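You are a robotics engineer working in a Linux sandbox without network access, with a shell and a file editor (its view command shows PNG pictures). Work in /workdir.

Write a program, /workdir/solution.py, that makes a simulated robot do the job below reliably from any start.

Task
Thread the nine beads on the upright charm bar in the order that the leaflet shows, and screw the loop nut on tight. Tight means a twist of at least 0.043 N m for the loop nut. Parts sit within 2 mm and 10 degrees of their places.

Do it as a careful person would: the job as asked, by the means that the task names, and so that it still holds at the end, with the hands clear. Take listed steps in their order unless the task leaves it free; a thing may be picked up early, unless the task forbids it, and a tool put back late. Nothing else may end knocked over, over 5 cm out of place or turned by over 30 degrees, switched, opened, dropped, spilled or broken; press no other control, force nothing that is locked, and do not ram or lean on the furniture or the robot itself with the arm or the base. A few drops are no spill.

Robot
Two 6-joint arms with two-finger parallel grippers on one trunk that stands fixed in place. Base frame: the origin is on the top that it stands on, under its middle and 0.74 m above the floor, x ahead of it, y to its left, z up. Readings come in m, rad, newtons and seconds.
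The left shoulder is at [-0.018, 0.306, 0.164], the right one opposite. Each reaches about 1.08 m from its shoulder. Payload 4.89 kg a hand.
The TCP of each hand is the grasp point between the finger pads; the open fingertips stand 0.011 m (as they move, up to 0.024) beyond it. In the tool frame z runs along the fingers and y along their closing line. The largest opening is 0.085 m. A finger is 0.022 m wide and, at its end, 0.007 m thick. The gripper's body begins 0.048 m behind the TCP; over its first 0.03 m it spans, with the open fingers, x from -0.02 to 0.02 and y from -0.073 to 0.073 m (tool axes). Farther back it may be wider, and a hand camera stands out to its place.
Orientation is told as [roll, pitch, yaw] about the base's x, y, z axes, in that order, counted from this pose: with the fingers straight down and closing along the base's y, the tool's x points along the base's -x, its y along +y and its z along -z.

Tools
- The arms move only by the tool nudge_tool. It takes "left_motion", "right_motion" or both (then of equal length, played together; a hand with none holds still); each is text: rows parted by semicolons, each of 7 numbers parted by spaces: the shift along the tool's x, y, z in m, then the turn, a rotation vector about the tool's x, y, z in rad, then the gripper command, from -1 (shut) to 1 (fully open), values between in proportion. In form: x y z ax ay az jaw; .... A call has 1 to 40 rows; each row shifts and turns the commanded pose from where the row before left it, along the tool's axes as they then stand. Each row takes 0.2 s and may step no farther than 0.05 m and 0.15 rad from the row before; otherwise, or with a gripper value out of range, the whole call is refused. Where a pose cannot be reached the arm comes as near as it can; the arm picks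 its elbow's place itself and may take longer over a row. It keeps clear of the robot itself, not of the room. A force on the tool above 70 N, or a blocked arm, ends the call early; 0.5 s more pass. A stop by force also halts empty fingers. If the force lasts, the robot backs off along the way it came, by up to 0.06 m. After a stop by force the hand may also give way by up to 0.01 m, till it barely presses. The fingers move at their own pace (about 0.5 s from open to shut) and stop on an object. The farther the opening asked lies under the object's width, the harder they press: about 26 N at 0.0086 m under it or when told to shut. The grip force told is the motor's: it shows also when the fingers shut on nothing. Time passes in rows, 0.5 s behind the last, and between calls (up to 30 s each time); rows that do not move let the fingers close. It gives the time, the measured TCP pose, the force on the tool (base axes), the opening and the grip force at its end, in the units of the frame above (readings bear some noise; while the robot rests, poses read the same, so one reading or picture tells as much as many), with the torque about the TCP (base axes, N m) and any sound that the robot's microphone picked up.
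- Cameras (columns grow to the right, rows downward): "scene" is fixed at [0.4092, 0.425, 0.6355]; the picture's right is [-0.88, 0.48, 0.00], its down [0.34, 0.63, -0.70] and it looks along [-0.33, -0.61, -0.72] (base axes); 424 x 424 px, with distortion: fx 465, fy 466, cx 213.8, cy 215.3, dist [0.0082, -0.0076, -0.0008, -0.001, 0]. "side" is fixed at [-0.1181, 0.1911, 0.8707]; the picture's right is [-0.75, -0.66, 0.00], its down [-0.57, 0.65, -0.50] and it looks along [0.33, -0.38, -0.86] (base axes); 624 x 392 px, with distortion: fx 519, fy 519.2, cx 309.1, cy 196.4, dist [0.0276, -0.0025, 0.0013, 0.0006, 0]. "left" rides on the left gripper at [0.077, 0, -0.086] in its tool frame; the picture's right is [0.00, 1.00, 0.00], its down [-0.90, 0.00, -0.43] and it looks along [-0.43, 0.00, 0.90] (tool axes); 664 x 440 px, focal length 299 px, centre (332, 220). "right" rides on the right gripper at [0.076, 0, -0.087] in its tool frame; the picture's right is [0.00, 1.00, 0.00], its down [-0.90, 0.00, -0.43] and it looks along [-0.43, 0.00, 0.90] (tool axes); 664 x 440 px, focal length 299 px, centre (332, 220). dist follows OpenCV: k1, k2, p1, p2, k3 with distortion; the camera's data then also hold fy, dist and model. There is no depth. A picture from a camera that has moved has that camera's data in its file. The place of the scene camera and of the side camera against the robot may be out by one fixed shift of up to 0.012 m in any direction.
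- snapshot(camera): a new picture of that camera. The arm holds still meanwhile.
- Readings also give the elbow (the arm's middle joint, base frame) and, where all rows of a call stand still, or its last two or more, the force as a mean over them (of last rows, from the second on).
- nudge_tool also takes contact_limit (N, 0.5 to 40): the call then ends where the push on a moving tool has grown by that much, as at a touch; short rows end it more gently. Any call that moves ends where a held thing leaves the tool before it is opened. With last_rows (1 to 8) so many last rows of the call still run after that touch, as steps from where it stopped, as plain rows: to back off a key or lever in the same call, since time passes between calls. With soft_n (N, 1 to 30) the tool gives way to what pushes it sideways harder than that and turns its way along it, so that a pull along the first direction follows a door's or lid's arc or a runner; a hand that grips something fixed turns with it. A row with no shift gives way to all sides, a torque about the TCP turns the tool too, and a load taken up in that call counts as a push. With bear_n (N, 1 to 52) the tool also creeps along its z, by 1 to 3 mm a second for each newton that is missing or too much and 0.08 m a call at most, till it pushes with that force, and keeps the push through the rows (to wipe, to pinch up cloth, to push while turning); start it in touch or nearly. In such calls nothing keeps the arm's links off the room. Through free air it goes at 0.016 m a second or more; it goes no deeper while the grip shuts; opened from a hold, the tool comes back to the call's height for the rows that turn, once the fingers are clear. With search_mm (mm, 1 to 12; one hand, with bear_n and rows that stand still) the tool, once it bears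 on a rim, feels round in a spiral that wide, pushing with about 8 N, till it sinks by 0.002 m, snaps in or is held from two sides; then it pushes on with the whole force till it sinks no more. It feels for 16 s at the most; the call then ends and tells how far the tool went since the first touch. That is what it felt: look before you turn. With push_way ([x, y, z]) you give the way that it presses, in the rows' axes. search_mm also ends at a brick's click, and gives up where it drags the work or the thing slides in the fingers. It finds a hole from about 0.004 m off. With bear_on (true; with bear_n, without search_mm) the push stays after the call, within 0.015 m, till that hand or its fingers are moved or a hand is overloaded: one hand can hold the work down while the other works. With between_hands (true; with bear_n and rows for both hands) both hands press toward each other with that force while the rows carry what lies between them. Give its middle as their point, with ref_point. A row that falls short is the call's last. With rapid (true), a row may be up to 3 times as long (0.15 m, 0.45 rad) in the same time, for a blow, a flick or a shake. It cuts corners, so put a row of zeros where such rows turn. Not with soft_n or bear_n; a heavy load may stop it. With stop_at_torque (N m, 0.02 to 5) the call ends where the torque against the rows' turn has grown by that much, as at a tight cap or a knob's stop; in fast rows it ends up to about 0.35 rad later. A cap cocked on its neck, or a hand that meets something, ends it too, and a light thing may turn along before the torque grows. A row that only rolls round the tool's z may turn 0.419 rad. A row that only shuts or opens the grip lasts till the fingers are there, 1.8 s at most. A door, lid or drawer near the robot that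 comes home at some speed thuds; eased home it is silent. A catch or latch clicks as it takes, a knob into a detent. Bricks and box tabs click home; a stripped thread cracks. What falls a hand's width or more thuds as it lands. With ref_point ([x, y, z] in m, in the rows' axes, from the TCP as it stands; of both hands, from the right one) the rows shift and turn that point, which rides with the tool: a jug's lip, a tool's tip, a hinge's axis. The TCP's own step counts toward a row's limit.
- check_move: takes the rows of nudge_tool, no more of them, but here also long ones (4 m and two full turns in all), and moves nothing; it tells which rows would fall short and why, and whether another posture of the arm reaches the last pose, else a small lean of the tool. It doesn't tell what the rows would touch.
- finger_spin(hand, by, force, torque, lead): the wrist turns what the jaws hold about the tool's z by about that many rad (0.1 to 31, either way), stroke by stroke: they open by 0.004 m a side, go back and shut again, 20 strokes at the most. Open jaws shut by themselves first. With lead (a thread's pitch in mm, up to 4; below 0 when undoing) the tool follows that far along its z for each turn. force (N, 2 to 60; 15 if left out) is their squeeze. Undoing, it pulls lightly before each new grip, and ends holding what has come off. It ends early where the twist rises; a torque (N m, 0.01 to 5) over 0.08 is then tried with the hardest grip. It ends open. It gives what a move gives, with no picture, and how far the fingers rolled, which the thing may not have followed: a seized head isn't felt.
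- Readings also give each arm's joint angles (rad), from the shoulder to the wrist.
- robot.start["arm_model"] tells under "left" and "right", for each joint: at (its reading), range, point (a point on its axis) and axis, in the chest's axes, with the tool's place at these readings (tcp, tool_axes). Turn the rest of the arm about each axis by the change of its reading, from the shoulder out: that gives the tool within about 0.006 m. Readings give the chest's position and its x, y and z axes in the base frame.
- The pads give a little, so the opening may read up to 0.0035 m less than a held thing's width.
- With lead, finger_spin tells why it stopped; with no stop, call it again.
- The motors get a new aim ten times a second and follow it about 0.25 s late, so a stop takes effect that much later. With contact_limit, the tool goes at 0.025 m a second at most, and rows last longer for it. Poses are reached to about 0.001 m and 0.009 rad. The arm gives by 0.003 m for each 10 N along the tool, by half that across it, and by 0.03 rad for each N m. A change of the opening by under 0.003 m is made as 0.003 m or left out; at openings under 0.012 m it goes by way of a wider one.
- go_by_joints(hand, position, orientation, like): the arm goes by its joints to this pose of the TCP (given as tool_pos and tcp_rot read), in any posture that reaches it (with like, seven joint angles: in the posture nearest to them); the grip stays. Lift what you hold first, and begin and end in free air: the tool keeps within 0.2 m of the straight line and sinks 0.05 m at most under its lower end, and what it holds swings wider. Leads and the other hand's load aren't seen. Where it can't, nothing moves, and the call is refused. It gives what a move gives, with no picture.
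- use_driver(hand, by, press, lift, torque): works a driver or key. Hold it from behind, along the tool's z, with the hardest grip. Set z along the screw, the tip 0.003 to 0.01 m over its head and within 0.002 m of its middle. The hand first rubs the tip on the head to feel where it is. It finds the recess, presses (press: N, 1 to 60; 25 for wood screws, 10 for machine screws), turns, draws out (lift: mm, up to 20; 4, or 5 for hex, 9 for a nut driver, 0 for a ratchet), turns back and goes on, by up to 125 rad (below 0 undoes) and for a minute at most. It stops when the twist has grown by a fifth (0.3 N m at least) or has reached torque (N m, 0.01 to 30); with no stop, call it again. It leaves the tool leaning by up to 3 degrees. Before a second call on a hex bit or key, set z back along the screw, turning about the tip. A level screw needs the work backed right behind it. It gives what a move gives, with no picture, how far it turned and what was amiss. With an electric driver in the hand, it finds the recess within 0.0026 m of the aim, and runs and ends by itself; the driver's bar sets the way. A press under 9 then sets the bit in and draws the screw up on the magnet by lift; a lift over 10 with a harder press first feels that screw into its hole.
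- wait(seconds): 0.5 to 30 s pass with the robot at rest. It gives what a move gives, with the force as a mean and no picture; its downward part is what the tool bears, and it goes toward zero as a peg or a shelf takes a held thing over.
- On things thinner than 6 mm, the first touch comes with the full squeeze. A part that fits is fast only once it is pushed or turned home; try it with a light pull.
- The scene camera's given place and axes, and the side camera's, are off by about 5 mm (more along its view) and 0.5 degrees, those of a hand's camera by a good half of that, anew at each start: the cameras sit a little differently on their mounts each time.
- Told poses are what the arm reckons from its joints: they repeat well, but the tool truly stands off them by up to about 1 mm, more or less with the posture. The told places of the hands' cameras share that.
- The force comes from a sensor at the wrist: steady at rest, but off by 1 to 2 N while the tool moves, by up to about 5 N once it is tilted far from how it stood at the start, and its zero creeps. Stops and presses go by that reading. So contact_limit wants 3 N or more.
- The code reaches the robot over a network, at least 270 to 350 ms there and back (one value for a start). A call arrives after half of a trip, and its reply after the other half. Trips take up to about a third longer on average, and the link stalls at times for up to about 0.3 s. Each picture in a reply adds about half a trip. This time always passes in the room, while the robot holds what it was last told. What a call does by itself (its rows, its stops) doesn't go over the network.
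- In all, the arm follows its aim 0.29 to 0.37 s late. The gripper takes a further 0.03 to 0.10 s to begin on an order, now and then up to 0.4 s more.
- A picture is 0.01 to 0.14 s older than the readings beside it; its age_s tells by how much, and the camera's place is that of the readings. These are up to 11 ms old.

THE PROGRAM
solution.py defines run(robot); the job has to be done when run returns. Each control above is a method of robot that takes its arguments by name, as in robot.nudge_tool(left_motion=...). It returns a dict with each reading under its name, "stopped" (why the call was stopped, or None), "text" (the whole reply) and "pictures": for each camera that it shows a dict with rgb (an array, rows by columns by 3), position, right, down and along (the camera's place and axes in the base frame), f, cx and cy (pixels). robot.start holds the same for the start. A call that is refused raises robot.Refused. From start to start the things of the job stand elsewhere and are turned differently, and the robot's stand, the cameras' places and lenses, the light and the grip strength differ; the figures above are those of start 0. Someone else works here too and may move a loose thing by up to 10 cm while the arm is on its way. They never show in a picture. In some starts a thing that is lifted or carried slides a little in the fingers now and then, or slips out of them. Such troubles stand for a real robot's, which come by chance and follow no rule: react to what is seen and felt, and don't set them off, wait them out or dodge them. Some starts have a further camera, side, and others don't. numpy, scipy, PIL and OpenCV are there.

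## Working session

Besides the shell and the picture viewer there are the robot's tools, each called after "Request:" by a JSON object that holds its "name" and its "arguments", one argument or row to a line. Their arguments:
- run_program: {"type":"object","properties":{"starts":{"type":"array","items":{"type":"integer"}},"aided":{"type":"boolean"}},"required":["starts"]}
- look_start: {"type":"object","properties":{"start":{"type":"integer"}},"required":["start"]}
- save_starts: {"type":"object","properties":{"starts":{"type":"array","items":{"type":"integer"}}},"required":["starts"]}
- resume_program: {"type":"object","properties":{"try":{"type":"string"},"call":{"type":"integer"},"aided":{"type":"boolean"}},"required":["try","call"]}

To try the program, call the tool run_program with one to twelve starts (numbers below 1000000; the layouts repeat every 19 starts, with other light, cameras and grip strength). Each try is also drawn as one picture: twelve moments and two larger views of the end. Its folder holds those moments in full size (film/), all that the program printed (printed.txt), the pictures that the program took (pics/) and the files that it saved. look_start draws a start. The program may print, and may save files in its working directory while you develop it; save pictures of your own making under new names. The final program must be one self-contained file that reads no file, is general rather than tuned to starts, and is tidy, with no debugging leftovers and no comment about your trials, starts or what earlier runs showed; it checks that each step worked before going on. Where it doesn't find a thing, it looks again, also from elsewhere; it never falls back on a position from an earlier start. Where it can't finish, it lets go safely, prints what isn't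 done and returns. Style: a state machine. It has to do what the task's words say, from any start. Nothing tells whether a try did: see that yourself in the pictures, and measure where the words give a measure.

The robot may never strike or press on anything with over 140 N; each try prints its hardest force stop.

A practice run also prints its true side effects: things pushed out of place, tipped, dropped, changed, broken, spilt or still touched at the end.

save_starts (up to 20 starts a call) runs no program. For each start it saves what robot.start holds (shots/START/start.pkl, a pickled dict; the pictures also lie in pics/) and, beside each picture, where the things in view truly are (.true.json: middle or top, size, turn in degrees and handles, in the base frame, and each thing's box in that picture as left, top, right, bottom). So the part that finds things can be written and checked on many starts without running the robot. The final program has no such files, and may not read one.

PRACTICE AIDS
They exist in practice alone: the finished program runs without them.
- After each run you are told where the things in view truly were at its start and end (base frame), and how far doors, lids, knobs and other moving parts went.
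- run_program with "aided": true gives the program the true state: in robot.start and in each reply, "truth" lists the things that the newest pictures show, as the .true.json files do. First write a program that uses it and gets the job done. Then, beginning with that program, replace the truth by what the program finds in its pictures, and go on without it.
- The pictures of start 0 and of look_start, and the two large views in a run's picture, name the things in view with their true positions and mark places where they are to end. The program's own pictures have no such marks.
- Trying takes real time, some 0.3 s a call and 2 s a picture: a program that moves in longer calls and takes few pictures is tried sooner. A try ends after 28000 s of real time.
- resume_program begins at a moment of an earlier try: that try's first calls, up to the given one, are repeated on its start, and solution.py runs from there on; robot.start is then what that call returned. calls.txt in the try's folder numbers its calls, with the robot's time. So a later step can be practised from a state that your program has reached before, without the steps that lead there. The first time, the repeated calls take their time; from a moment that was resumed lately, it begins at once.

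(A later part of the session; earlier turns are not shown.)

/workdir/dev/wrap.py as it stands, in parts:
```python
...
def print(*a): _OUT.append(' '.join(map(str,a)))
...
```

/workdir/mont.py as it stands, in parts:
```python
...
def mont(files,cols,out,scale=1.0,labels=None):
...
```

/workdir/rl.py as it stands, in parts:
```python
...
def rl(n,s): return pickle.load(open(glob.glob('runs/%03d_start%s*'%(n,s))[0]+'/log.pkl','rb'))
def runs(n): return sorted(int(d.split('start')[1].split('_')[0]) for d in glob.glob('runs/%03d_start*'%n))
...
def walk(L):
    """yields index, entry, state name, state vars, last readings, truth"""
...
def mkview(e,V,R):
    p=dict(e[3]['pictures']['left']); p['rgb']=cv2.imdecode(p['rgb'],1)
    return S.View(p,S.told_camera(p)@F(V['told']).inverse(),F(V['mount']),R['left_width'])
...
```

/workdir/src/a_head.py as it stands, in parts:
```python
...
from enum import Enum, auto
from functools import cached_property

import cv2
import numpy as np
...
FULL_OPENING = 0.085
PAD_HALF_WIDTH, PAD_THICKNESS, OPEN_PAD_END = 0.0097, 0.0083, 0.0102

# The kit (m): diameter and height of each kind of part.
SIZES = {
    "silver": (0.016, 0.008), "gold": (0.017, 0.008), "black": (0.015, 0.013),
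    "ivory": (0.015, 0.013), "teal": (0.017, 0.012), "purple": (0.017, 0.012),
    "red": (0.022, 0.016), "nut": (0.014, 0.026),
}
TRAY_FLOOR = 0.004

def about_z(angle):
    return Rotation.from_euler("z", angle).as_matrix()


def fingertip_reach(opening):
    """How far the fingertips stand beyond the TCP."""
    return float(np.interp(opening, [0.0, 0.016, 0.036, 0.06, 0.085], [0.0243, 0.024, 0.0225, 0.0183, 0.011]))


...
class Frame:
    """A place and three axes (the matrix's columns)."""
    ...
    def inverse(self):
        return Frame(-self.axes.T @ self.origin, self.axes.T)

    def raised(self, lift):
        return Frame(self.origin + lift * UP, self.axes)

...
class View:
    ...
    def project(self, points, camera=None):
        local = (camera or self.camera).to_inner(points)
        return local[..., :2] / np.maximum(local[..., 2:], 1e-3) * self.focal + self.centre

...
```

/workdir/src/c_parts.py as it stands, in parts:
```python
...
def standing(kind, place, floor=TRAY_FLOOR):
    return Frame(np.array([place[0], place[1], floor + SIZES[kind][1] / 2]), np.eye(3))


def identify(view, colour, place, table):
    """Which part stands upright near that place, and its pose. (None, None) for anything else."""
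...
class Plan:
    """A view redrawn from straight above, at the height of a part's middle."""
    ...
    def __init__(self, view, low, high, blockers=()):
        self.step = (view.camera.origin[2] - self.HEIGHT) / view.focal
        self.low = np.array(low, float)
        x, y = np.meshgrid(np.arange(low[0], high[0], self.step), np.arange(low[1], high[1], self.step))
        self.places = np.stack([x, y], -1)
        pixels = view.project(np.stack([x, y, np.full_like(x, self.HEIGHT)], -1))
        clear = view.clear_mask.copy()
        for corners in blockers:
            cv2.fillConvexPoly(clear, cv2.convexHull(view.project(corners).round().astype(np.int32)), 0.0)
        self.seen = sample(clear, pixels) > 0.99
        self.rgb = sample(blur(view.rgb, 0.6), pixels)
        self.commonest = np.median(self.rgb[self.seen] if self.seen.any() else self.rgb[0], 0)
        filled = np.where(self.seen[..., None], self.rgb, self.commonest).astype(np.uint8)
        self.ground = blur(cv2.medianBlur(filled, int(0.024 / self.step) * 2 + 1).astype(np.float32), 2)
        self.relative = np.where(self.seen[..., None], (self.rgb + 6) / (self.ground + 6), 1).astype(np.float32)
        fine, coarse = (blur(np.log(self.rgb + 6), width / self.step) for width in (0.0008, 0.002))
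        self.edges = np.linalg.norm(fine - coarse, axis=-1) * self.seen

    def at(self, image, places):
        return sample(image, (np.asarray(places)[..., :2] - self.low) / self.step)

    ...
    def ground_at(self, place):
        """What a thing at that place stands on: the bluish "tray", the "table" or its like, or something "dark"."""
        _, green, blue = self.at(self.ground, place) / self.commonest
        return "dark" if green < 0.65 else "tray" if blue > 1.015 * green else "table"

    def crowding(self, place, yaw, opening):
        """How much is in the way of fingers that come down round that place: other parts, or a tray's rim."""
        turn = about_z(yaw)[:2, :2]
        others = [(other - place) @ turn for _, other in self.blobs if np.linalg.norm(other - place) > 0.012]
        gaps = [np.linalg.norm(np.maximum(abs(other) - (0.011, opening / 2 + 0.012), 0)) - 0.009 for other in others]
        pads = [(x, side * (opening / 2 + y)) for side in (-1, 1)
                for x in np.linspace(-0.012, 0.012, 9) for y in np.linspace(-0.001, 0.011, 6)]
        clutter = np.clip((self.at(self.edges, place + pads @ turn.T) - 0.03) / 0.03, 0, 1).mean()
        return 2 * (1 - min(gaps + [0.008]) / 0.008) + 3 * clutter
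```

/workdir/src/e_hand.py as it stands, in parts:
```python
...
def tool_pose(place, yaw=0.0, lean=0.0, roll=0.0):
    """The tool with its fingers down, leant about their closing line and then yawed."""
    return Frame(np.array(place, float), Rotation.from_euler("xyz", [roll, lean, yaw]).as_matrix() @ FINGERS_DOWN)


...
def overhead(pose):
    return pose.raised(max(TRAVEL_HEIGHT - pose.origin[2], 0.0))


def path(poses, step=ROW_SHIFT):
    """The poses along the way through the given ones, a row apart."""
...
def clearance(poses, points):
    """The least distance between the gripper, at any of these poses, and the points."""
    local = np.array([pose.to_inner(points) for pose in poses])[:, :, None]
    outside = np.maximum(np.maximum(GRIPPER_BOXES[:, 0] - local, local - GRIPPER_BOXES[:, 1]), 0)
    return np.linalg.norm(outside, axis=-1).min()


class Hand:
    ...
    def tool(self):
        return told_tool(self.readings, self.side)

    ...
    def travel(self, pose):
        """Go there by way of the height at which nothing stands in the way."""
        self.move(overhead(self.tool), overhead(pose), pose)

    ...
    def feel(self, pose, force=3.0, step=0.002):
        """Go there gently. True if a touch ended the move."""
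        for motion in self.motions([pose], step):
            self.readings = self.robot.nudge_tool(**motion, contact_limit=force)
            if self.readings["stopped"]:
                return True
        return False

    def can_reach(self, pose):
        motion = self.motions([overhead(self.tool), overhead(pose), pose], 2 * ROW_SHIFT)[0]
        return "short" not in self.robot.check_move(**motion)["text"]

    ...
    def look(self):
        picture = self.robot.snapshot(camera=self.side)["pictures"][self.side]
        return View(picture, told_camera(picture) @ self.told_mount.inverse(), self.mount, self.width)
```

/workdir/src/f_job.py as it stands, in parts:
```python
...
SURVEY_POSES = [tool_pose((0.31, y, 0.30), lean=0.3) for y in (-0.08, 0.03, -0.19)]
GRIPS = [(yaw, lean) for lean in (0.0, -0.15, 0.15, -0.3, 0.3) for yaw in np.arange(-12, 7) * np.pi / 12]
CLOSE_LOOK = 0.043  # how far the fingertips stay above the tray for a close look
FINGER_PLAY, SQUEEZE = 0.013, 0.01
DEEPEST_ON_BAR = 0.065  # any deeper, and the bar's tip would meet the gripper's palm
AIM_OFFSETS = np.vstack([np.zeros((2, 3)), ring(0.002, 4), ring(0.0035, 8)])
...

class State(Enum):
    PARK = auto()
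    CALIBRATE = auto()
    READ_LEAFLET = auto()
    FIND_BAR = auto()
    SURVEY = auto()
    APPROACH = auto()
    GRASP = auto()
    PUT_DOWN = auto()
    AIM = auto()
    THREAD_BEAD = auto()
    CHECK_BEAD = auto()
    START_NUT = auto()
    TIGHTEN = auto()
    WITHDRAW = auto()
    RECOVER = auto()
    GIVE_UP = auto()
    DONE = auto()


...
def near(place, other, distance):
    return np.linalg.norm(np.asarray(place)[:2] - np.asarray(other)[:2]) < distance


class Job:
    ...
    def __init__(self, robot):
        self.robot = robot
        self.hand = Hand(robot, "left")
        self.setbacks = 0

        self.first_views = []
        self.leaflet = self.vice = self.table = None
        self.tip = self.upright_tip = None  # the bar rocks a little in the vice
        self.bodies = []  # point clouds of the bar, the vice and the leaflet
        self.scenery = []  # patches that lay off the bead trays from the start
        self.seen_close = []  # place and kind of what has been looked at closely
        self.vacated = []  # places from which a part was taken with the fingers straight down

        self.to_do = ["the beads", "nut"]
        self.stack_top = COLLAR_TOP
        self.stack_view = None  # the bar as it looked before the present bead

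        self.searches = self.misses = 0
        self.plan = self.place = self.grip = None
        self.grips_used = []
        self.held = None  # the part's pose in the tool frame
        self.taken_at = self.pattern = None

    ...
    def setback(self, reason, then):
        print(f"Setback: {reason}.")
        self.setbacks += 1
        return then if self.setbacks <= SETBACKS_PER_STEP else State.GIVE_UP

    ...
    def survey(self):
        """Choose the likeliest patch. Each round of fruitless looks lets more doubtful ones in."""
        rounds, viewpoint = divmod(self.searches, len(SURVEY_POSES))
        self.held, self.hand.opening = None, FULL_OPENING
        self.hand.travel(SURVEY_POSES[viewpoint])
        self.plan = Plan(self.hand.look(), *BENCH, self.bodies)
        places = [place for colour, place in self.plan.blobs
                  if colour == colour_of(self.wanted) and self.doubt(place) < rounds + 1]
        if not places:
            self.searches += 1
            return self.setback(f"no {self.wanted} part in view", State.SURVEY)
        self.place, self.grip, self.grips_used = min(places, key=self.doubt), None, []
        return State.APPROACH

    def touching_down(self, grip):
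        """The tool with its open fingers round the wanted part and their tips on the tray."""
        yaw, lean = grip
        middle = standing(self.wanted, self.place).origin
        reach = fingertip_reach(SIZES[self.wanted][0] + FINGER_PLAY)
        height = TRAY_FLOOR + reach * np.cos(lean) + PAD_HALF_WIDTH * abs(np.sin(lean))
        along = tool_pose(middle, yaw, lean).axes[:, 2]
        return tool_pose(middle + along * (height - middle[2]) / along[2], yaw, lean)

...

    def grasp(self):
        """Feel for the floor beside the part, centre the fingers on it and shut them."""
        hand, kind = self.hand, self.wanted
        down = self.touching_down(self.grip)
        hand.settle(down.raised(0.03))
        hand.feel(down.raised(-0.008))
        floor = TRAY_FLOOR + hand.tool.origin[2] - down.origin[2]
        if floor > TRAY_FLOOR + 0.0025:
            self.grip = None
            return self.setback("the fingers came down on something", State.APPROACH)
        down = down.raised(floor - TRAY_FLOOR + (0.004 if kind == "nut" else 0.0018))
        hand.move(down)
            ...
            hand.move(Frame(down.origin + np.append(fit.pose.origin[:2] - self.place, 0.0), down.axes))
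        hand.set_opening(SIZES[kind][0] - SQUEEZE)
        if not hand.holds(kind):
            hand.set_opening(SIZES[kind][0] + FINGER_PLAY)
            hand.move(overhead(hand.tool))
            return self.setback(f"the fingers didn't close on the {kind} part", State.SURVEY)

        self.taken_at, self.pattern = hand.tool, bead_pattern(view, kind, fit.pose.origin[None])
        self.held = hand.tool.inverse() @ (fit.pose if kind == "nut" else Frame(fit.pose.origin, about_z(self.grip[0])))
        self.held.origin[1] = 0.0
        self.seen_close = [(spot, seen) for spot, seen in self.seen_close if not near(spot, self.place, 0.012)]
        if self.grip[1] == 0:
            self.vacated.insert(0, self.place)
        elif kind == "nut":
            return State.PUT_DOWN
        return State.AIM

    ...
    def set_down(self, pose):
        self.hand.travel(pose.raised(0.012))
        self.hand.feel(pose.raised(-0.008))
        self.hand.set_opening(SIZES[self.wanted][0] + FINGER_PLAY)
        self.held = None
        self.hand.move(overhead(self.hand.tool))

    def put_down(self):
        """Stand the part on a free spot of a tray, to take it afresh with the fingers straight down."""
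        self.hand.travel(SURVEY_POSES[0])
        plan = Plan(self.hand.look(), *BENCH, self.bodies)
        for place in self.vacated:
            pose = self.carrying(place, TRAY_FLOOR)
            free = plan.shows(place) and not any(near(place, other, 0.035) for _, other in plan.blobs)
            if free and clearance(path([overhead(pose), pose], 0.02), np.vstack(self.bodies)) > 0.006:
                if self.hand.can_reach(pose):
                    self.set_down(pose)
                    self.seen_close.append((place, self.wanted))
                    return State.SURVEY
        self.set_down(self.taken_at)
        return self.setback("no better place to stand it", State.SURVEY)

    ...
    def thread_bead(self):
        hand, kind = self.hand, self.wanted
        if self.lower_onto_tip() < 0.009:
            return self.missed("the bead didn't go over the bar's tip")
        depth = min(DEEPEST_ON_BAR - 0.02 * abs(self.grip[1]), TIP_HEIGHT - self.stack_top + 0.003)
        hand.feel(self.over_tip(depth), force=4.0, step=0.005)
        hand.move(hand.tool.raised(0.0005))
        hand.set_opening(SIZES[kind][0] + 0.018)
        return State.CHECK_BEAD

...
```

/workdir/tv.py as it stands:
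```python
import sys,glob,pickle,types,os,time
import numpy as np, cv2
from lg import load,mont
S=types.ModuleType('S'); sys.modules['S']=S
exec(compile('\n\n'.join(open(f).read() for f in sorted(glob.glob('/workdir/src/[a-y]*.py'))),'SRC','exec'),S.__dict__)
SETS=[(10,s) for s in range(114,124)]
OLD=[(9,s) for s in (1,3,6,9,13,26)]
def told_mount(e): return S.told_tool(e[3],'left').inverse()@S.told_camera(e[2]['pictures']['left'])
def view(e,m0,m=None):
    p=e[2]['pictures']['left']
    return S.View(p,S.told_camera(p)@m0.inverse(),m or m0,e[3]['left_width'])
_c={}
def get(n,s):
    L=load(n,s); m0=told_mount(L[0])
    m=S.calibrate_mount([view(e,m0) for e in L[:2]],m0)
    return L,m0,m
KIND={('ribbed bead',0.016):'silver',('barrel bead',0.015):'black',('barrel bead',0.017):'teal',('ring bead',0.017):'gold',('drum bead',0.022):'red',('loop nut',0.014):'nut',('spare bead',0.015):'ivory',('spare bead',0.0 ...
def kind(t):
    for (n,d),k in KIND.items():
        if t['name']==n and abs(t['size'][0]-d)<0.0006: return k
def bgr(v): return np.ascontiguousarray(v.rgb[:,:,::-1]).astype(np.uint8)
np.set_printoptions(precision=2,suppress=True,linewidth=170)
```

View /workdir/view/a.png

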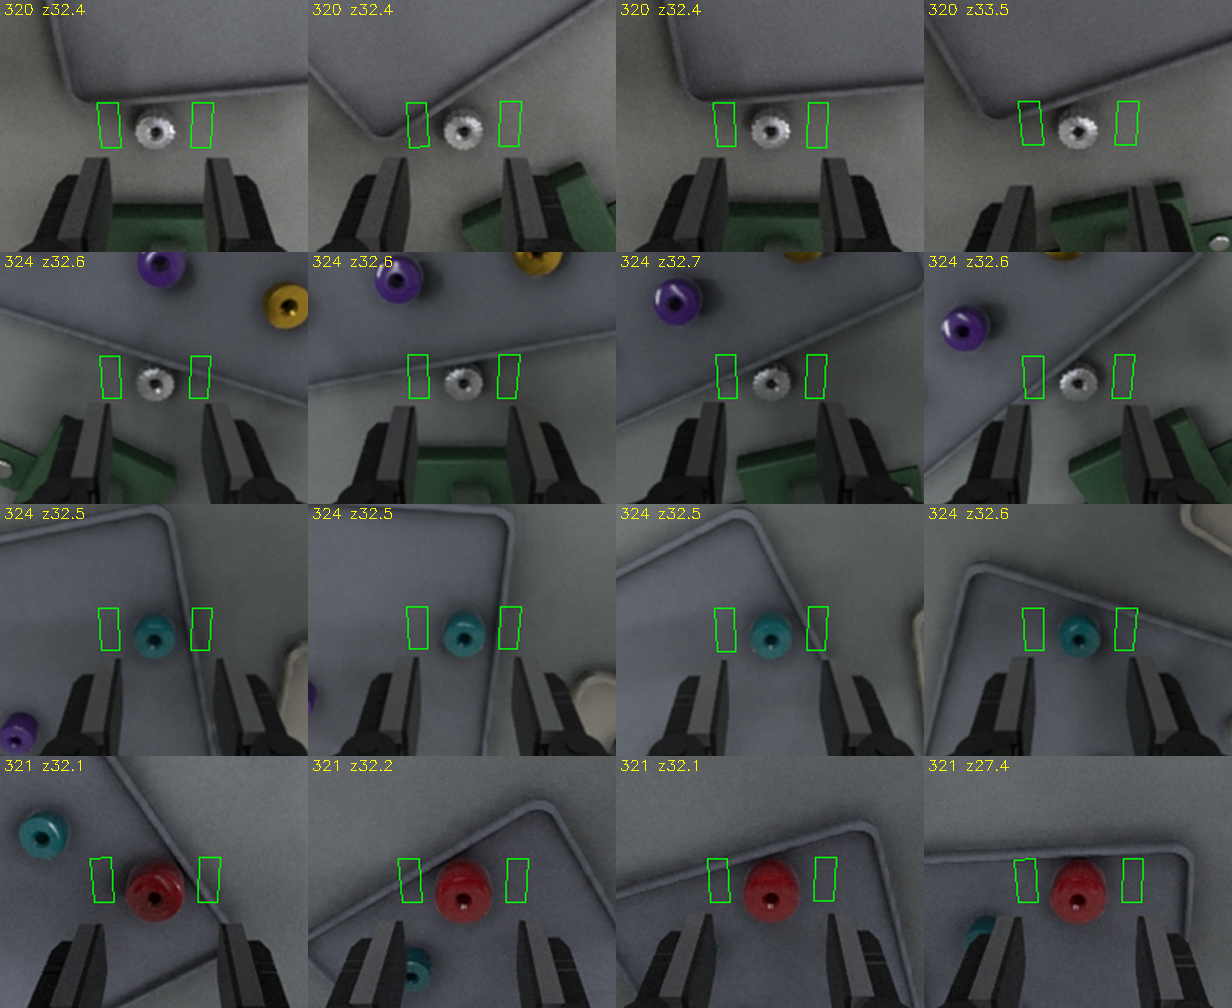

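```bash
cd /workdir && python3 - <<'E'
p='src/f_job.py'; s=open(p).read()
s=s.replace('''GRIPS = [(yaw, lean) for lean in (0.0, -0.15, 0.15, -0.3, 0.3) for yaw in np.arange(-12, 7) * np.pi / 12]
''','')
s=s.replace('''class State(Enum):''','''class Grip(NamedTuple):
    """How the fingers come at a part: turned, leant, or set aside along their width to clear a rim."""
    yaw: float
    lean: float
    aside: float

    def centre(self, place):
        return place + self.aside * about_z(self.yaw)[:2, 0]


GRIPS = [Grip(yaw, *way) for yaw in np.arange(-12, 7) * np.pi / 12
         for way in ((0, 0), (0, -0.006), (0, 0.006), (-0.15, 0), (0.15, 0), (-0.3, 0), (0.3, 0))]


class State(Enum):''')
a=s.index("    def touching_down"); b=s.index("    def grasp(")
s=s[:a]+'''    def touching_down(self):
        """The tool with its open fingers round the wanted part and their tips on the tray."""
        yaw, lean, _ = self.grip
        middle = standing(self.wanted, self.grip.centre(self.place)).origin
        reach = fingertip_reach(SIZES[self.wanted][0] + FINGER_PLAY)
        height = TRAY_FLOOR + reach * np.cos(lean) + PAD_HALF_WIDTH * abs(np.sin(lean))
        along = tool_pose(middle, yaw, lean).axes[:, 2]
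        return tool_pose(middle + along * (height - middle[2]) / along[2], yaw, lean)

    def can_come_down_to(self, pose):
        clear = clearance(path([overhead(pose), pose], 0.02), np.vstack(self.bodies)) > 0.006
        return clear and self.hand.can_reach(pose)

    def hover(self):
        """Take the grip that leaves the fingers most room, and hold them over the part. False if that can't be."""
        hand, present = self.hand, self.grip
        hand.opening = SIZES[self.wanted][0] + FINGER_PLAY

        def cost(grip):
            awkwardness = 0.2 * abs(grip.yaw) + 6 * abs(grip.lean) + 50 * abs(grip.aside)
            habit = self.failed_grips.count(grip) - 0.3 * (grip == present)
            return self.plan.crowding(grip.centre(self.place), grip.yaw, hand.opening) + awkwardness + habit

        for self.grip in sorted(GRIPS, key=cost):
            if self.can_come_down_to(self.touching_down()):
                pose = self.touching_down().raised(CLOSE_LOOK)
                if self.grip == present:
                    return True
                if self.plan.ground_at(self.place) == "tray":
                    hand.travel(pose)
                    return True
                hand.travel(overhead(pose))
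                return not hand.feel(pose, force=6.0, step=0.005)
        return False

    def pass_over(self, seen, reason):
        self.seen_close.append((self.place, seen))
        return self.setback(reason, State.SURVEY)

    def approach(self):
        """Hover over the patch and make sure of what it is."""
        self.grip = None
        if not self.hover():
            return self.pass_over(None, f"no way to get at the {self.wanted} part")
        view = self.hand.look()
        self.plan = Plan(view, self.place - 0.08, self.place + 0.08, self.bodies)
        patches = [(colour, place) for colour, place in self.plan.blobs if near(place, self.place, 0.012)]
        if not patches:
            return self.pass_over(None, f"the {self.wanted} part isn't where it was seen")
        kind, pose = identify(view, *patches[0], self.table)
        if kind != self.wanted:
            return self.pass_over(kind, f"that is {kind or 'nothing of the kit'}, not {self.wanted}")
        self.place = pose.origin[:2]
        return State.GRASP if self.hover() else self.pass_over(None, f"no room to take the {self.wanted} part")

'''+s[b:]
s=s.replace("down = self.touching_down(self.grip)","down = self.touching_down()")
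s=s.replace('''            self.grip = None
            return self.setback("the fingers came down''','''            self.failed_grips.append(self.grip)
            return self.setback("the fingers came down''')
s=s.replace("self.place, self.grip, self.grips_used = min(places, key=self.doubt), None, []","self.place, self.failed_grips = min(places, key=self.doubt), []")
s=s.replace("self.grips_used = []","self.failed_grips = []")
s=s.replace('''        self.held = hand.tool.inverse() @ (fit.pose if kind == "nut" else Frame(fit.pose.origin, about_z(self.grip[0])))
''','''        axes = fit.pose.axes if kind == "nut" else about_z(self.grip.yaw)
        self.held = hand.tool.inverse() @ Frame(fit.pose.origin, axes)
''')
s=s.replace('''        if self.grip[1] == 0:
            self.vacated.insert(0, self.place)
        elif kind == "nut":
            return State.PUT_DOWN
        return State.AIM''','''        if not self.grip.lean and not self.grip.aside:
            self.vacated.insert(0, self.place)
        return State.PUT_DOWN if kind == "nut" and self.grip.lean else State.AIM''')
s=s.replace("abs(self.grip[1])","abs(self.grip.lean)")
s=s.replace('''            if free and clearance(path([overhead(pose), pose], 0.02), np.vstack(self.bodies)) > 0.006:
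                if self.hand.can_reach(pose):
                    self.set_down(pose)
                    self.seen_close.append((place, self.wanted))
                    return State.SURVEY
''','''            if free and self.can_come_down_to(pose):
                self.set_down(pose)
                self.seen_close.append((place, self.wanted))
                return State.SURVEY
''')
open(p,'w').write(s)
p='src/a_head.py'; s=open(p).read()
s=s.replace("from functools import cached_property\n","from functools import cached_property\nfrom typing import NamedTuple\n").replace("TRAY_FLOOR = 0.004","TRAY_FLOOR, TRAY_RIM = 0.004, 0.009")
open(p,'w').write(s)
p='src/c_parts.py'; s=open(p).read()
s=s.replace('''        self.low = np.array(low, float)
''','''        self.low, self.eye = np.array(low, float), view.camera.origin
''')
s=s.replace('''        clutter = np.clip((self.at(self.edges, place + pads @ turn.T) - 0.03) / 0.03, 0, 1).mean()
''','''        parallax = (self.eye[2] - self.HEIGHT) / (self.eye[2] - TRAY_RIM)
        edges = self.at(self.edges, self.eye[:2] + (place + pads @ turn.T - self.eye[:2]) * parallax)
        clutter = np.clip((edges - 0.03) / 0.03, 0, 1).mean()
''')
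open(p,'w').write(s)
E
cat > a21.py <<'E'
from rl import *
ims=[];lab=[]
for s,a,b in ((320,414,470),(324,86,130),(324,480,520),(321,250,295)):
    L=rl(18,s); n=0
    for i,e,st,V,R,T in walk(L):
        if not a<=i<=b: continue
        if e[0]=='call' and e[1]=='snapshot' and st=='approach': v=mkview(e,V,R)
        if e[0]=='state' and st=='grasp' and n<2:
            n+=1; pl=V['place']; P=S.Plan(v,pl-0.08,pl+0.08); op=S.SIZES[V['to_do'][0]][0]+S.FINGER_PLAY
            G=sorted((P.crowding(g.centre(pl),g.yaw,op)+0.2*abs(g.yaw)+6*abs(g.lean)+50*abs(g.aside),P.crowding(g.centre(pl),g.yaw,op),g) for g in S.GRIPS)
            print(s,[('%.2f/%.2f'%g[:2],round(g[2].yaw,2),g[2].aside) for g in G[:4]])
            im=bgr(v); g=G[0][2]
            for sd in (-1,1):
                Q=np.array([(x,sd*(op/2+y),0.009) for x,y in ((-.01,0),(.01,0),(.01,.008),(-.01,.008))])@S.about_z(g.yaw).T+[*g.centre(pl),0]
                cv2.polylines(im,[v.project(Q).round().astype(np.int32)],True,(0,255,0),1)
            c=v.project([*pl,0.008]).astype(int); ims.append(im[c[1]-80:c[1]+80,c[0]-80:c[0]+80])
            E=cv2.cvtColor((np.clip((P.edges-0.03)/0.03,0,1)*255).astype(np.uint8),8); m=len(E)//4; ims.append(cv2.resize(E[m:-m,m:-m],(160,160)))
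mont(ims,8,'view/a.png',1.0)
E
python3 a21.py
```

```text
320 [('0.62/0.31', np.float64(-1.57), 0), ('0.62/0.31', np.float64(1.57), 0), ('0.66/0.39', np.float64(-1.31), 0), ('0.73/0.12', np.float64(-1.57), -0.006)]
320 [('0.59/0.28', np.float64(-1.57), 0), ('0.59/0.28', np.float64(1.57), 0), ('0.63/0.07', np.float64(-1.31), -0.006), ('0.64/0.38', np.float64(-1.31), 0)]
324 [('0.55/0.39', np.float64(-0.79), 0), ('0.65/0.44', np.float64(-1.05), 0), ('0.66/0.25', np.float64(-0.52), -0.006), ('0.73/0.38', np.float64(-0.26), -0.006)]
324 [('0.75/0.49', np.float64(1.31), 0), ('0.85/0.49', np.float64(-1.83), 0), ('0.88/0.62', np.float64(-1.31), 0), ('1.01/0.70', np.float64(-1.57), 0)]
324 [('0.55/0.50', np.float64(0.26), 0), ('0.57/0.57', np.float64(0.0), 0), ('0.66/0.55', np.float64(-0.52), 0), ('0.68/0.63', np.float64(-0.26), 0)]
324 [('0.44/0.44', np.float64(0.0), 0), ('0.46/0.40', np.float64(0.26), 0), ('0.58/0.52', np.float64(-0.26), 0), ('0.63/0.53', np.float64(0.52), 0)]
321 [('0.92/0.36', np.float64(-1.31), 0.006), ('3.12/2.72', np.float64(0.52), 0.006), ('3.54/2.72', np.float64(-2.62), -0.006), ('3.71/3.36', np.float64(0.26), 0.006)]
321 [('0.52/0.52', np.float64(0.0), 0), ('0.63/0.58', np.float64(-0.26), 0), ('0.77/0.67', np.float64(-0.52), 0), ('0.83/0.62', np.float64(-1.05), 0)]
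```

View /workdir/view/a.png

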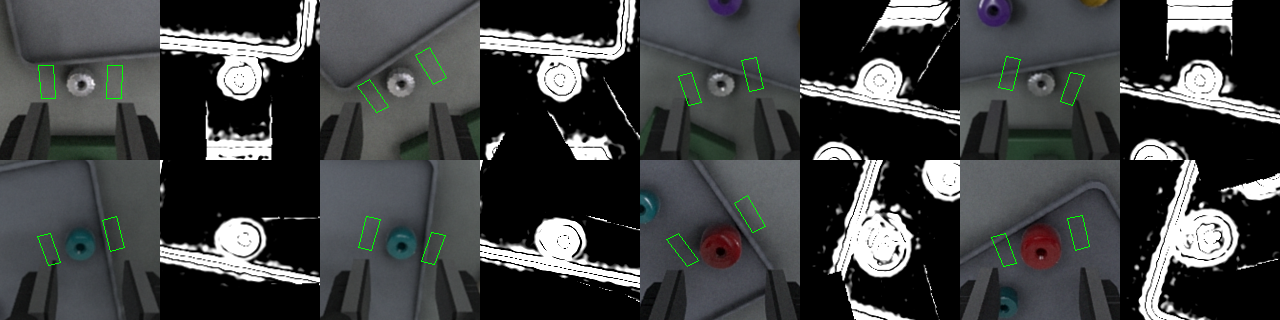

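```bash
cd /workdir && python3 - <<'E'
p='src/c_parts.py'; s=open(p).read()
a=s.index("    def crowding")
s=s[:a]+'''    def crowding(self, place, radius, grip):
        """How much is in the way of fingers that come down and shut round a part: other parts, or a tray's rim."""
        centre, turn, half = grip.centre(place), about_z(grip.yaw)[:2, :2], radius + FINGER_PLAY / 2
        others = [(other - centre) @ turn for _, other in self.blobs if np.linalg.norm(other - place) > 0.012]
        gaps = [np.linalg.norm(np.maximum(abs(other) - (0.011, half + 0.012), 0)) - 0.009 for other in others]
        swept = np.array([(x, side * y) for side in (-1, 1) for x in np.linspace(-0.01, 0.01, 11)
                          for y in np.linspace(radius, half + PAD_THICKNESS, 8)]) @ turn.T + centre
        swept = swept[np.linalg.norm(swept - place, axis=1) > 1.2 * radius + 0.003]
        parallax = (self.eye[2] - self.HEIGHT) / (self.eye[2] - TRAY_RIM)
        edges = self.at(self.edges, self.eye[:2] + (swept - self.eye[:2]) * parallax)
        clutter = np.clip((edges - 0.04) / 0.04, 0, 1).mean()
        return 2 * (1 - min(gaps + [0.008]) / 0.008) + min(10 * clutter, 1 + 2 * clutter)
'''
open(p,'w').write(s)
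p='src/f_job.py'; s=open(p).read()
s=s.replace("FINGER_PLAY, SQUEEZE = 0.013, 0.01\n","")
s=s.replace("self.plan.crowding(grip.centre(self.place), grip.yaw, hand.opening)","self.plan.crowding(self.place, SIZES[self.wanted][0] / 2, grip)")
open(p,'w').write(s)
p='src/a_head.py'; s=open(p).read()
s=s.replace("0.0097, 0.0083, 0.0102\n","0.0097, 0.0083, 0.0102\nFINGER_PLAY, SQUEEZE = 0.013, 0.01  # the opening over a part's width on the way down, and under it to hold\n")
open(p,'w').write(s)
s=open('a21.py').read()
s=s.replace("P.crowding(g.centre(pl),g.yaw,op)","P.crowding(pl,(op-S.FINGER_PLAY)/2,g)").replace("round(g[2].yaw,2)","'%.2f'%g[2].yaw")
open('a21.py','w').write(s)
E
python3 a21.py; cat > a22.py <<'E'
from rl import *
import collections
c=collections.Counter()
for n in (14,15):
  for s in runs(n):
    L=rl(n,s)
    for i,e,st,V,R,T in walk(L):
        if e[0]=='call' and e[1]=='snapshot' and st=='approach': v=mkview(e,V,R)
        if e[0]=='state' and st=='grasp':
            pl=V['place']; P=S.Plan(v,pl-0.08,pl+0.08); r=S.SIZES[V['to_do'][0]][0]/2
            pres=min(S.GRIPS,key=lambda g:abs(g.yaw-V['grip'][0])+abs(g.lean-V['grip'][1])+abs(g.aside))
            G=sorted((P.crowding(pl,r,g)+0.2*abs(g.yaw)+6*abs(g.lean)+50*abs(g.aside)-0.3*(g==pres),g) for g in S.GRIPS)
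            g=G[0][1]; c['same' if g==pres else 'aside' if g.aside else 'lean' if g.lean else 'turn']+=1
            if g.aside: print(n,s,i,V['to_do'][0],g,P.crowding(pl,r,pres))
print(c)
E
python3 a22.py
```

```text
320 [('0.67/0.06', '-1.57', -0.006), ('0.67/0.06', '1.57', 0.006), ('0.91/0.60', '1.57', 0), ('0.91/0.60', '-1.57', 0)]
320 [('0.66/0.10', '-1.31', -0.006), ('0.73/0.11', '-1.57', -0.006), ('0.73/0.11', '1.57', 0.006), ('0.76/0.45', '-1.57', 0)]
324 [('0.73/0.17', '-1.31', 0.006), ('0.93/0.53', '-0.52', -0.006), ('1.03/0.68', '-0.26', -0.006), ('1.29/0.78', '-1.05', 0.006)]
324 [('1.51/0.90', '-1.57', 0.006), ('1.51/0.90', '1.57', -0.006), ('1.54/1.28', '1.31', 0), ('1.64/1.28', '-1.83', 0)]
324 [('0.80/0.24', '-1.31', 0.006), ('0.88/0.37', '-1.05', 0.006), ('0.95/0.33', '-1.57', 0.006), ('0.95/0.33', '1.57', -0.006)]
324 [('0.75/0.19', '-1.31', 0.006), ('0.97/0.36', '1.57', -0.006), ('0.97/0.36', '-1.57', 0.006), ('1.01/0.50', '-1.05', 0.006)]
321 [('5.29/4.73', '-1.31', -0.006), ('5.50/4.99', '-1.05', -0.006), ('5.69/5.64', '0.26', 0), ('5.77/5.66', '0.52', 0)]
321 [('1.36/1.36', '0.00', 0), ('1.49/1.44', '-0.26', 0), ('1.61/1.50', '-0.52', 0), ('1.64/1.48', '-0.79', 0)]
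14 239 343 nut Grip(yaw=np.float64(-0.5235987755982988), lean=0, aside=-0.006) 1.2451673
14 241 130 teal Grip(yaw=np.float64(0.0), lean=0, aside=0.006) 3.804037126119426
15 300 221 teal Grip(yaw=np.float64(0.0), lean=0, aside=-0.006) 1.630835874854011
15 304 132 black Grip(yaw=np.float64(-0.7853981633974483), lean=0, aside=-0.006) 0.7700891
Counter({'same': 176, 'aside': 4, 'turn': 3})
```

View /workdir/view/a.png

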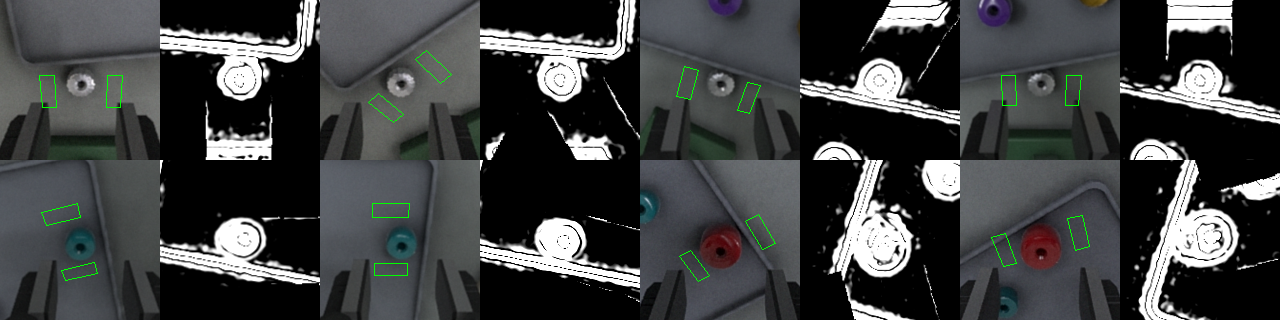

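```bash
cd /workdir && cat > a22.py <<'E'
from rl import *
ims=[];lab=[]
for n in (14,15,18):
  for s in runs(n):
    L=rl(n,s); seen=set()
    for i,e,st,V,R,T in walk(L):
        if e[0]=='call' and e[1]=='snapshot' and st=='approach': v=mkview(e,V,R)
        if e[0]=='fn' and e[1]=='identify' and e[3][0]==V['to_do'][0] and len(V['to_do']) not in seen:
            seen.add(len(V['to_do']))
            pl=e[3][1][1][:2]; P=S.Plan(v,pl-0.08,pl+0.08)
            fb=[(c,p) for c,p in P.blobs if 0.012<np.linalg.norm(p-pl)<0.04 and not any(np.linalg.norm(p-t['centre'][:2])<0.008 for t in T if kind(t))]
            if fb:
                im=bgr(v)
                for c,p in fb: cv2.circle(im,tuple(v.project([*p,0.012]).astype(int)),3,(0,255,0),1)
                c=v.project([*pl,0.008]).astype(int); ims.append(im[c[1]-70:c[1]+70,c[0]-80:c[0]+80]); lab.append('%s %d'%(fb[0][0],1000*np.linalg.norm(fb[0][1]-pl)))
print(len(ims)); mont(ims[:32],8,'view/a.png',1.0,lab[:32])
E
python3 a22.py
```

```text
18
```

View /workdir/view/a.png

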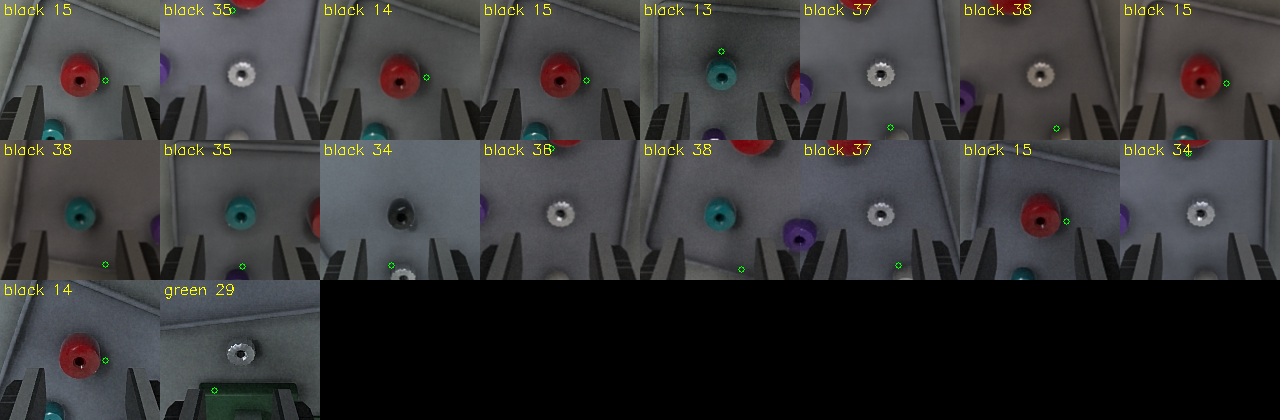

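```bash
cd /workdir; ls; ls src dev; cat build.sh; wc -l src/*
```

```text
a1.py
a10.py
a11.py
a12.py
a13.py
a14.py
a15.py
a16.py
a17.py
a18.py
a19.py
a2.py
a20.py
a21.py
a22.py
a3.py
a4.pkl
a4.py
a5.py
a6.py
a7.py
a8.py
a9.py
build.sh
cal1.py
dev
fing.py
inhand.pkl
lg.py
mk_inhand.py
mk_stack.py
mk_surv.py
mont.py
ov.py
pics
rl.py
runs
shots
solution.py
src
stack.pkl
start0
surv.pkl
t1.py
t10.py
t11.py
t2.py
t3.py
t4.py
t4b.py
t5.py
t6.py
t7.py
t7b.py
t8.py
t9.py
truecam.pkl
tv.py
view
dev:
base.py
common.py
e1.py
e2.py
e3.py
e4.py
e5.py
e6.py
e7.py
e8.py
spy.txt
wrap.py
x1.py
x2.py
x3.py
x4.py

src:
a_head.py
b_leaflet.py
c_parts.py
d_bar.py
e_hand.py
f_job.py
#!/bin/bash
cd /workdir
python3 - "$1" <<'P'
import glob,sys
s='\n\n'.join(open(f).read().rstrip('\n')+'\n' for f in sorted(glob.glob('src/[a-y]*.py')))
if sys.argv[1]=='dev':
    s+="\n_SPY=%r\n"%open('dev/spy.txt').read().split()+open('dev/wrap.py').read()
open('solution.py','w').write(s); compile(s,'s','exec'); print(len(s.split('\n')),'lines')
P
  194 src/a_head.py
   68 src/b_leaflet.py
  188 src/c_parts.py
   71 src/d_bar.py
  128 src/e_hand.py
  434 src/f_job.py
 1083 total
```

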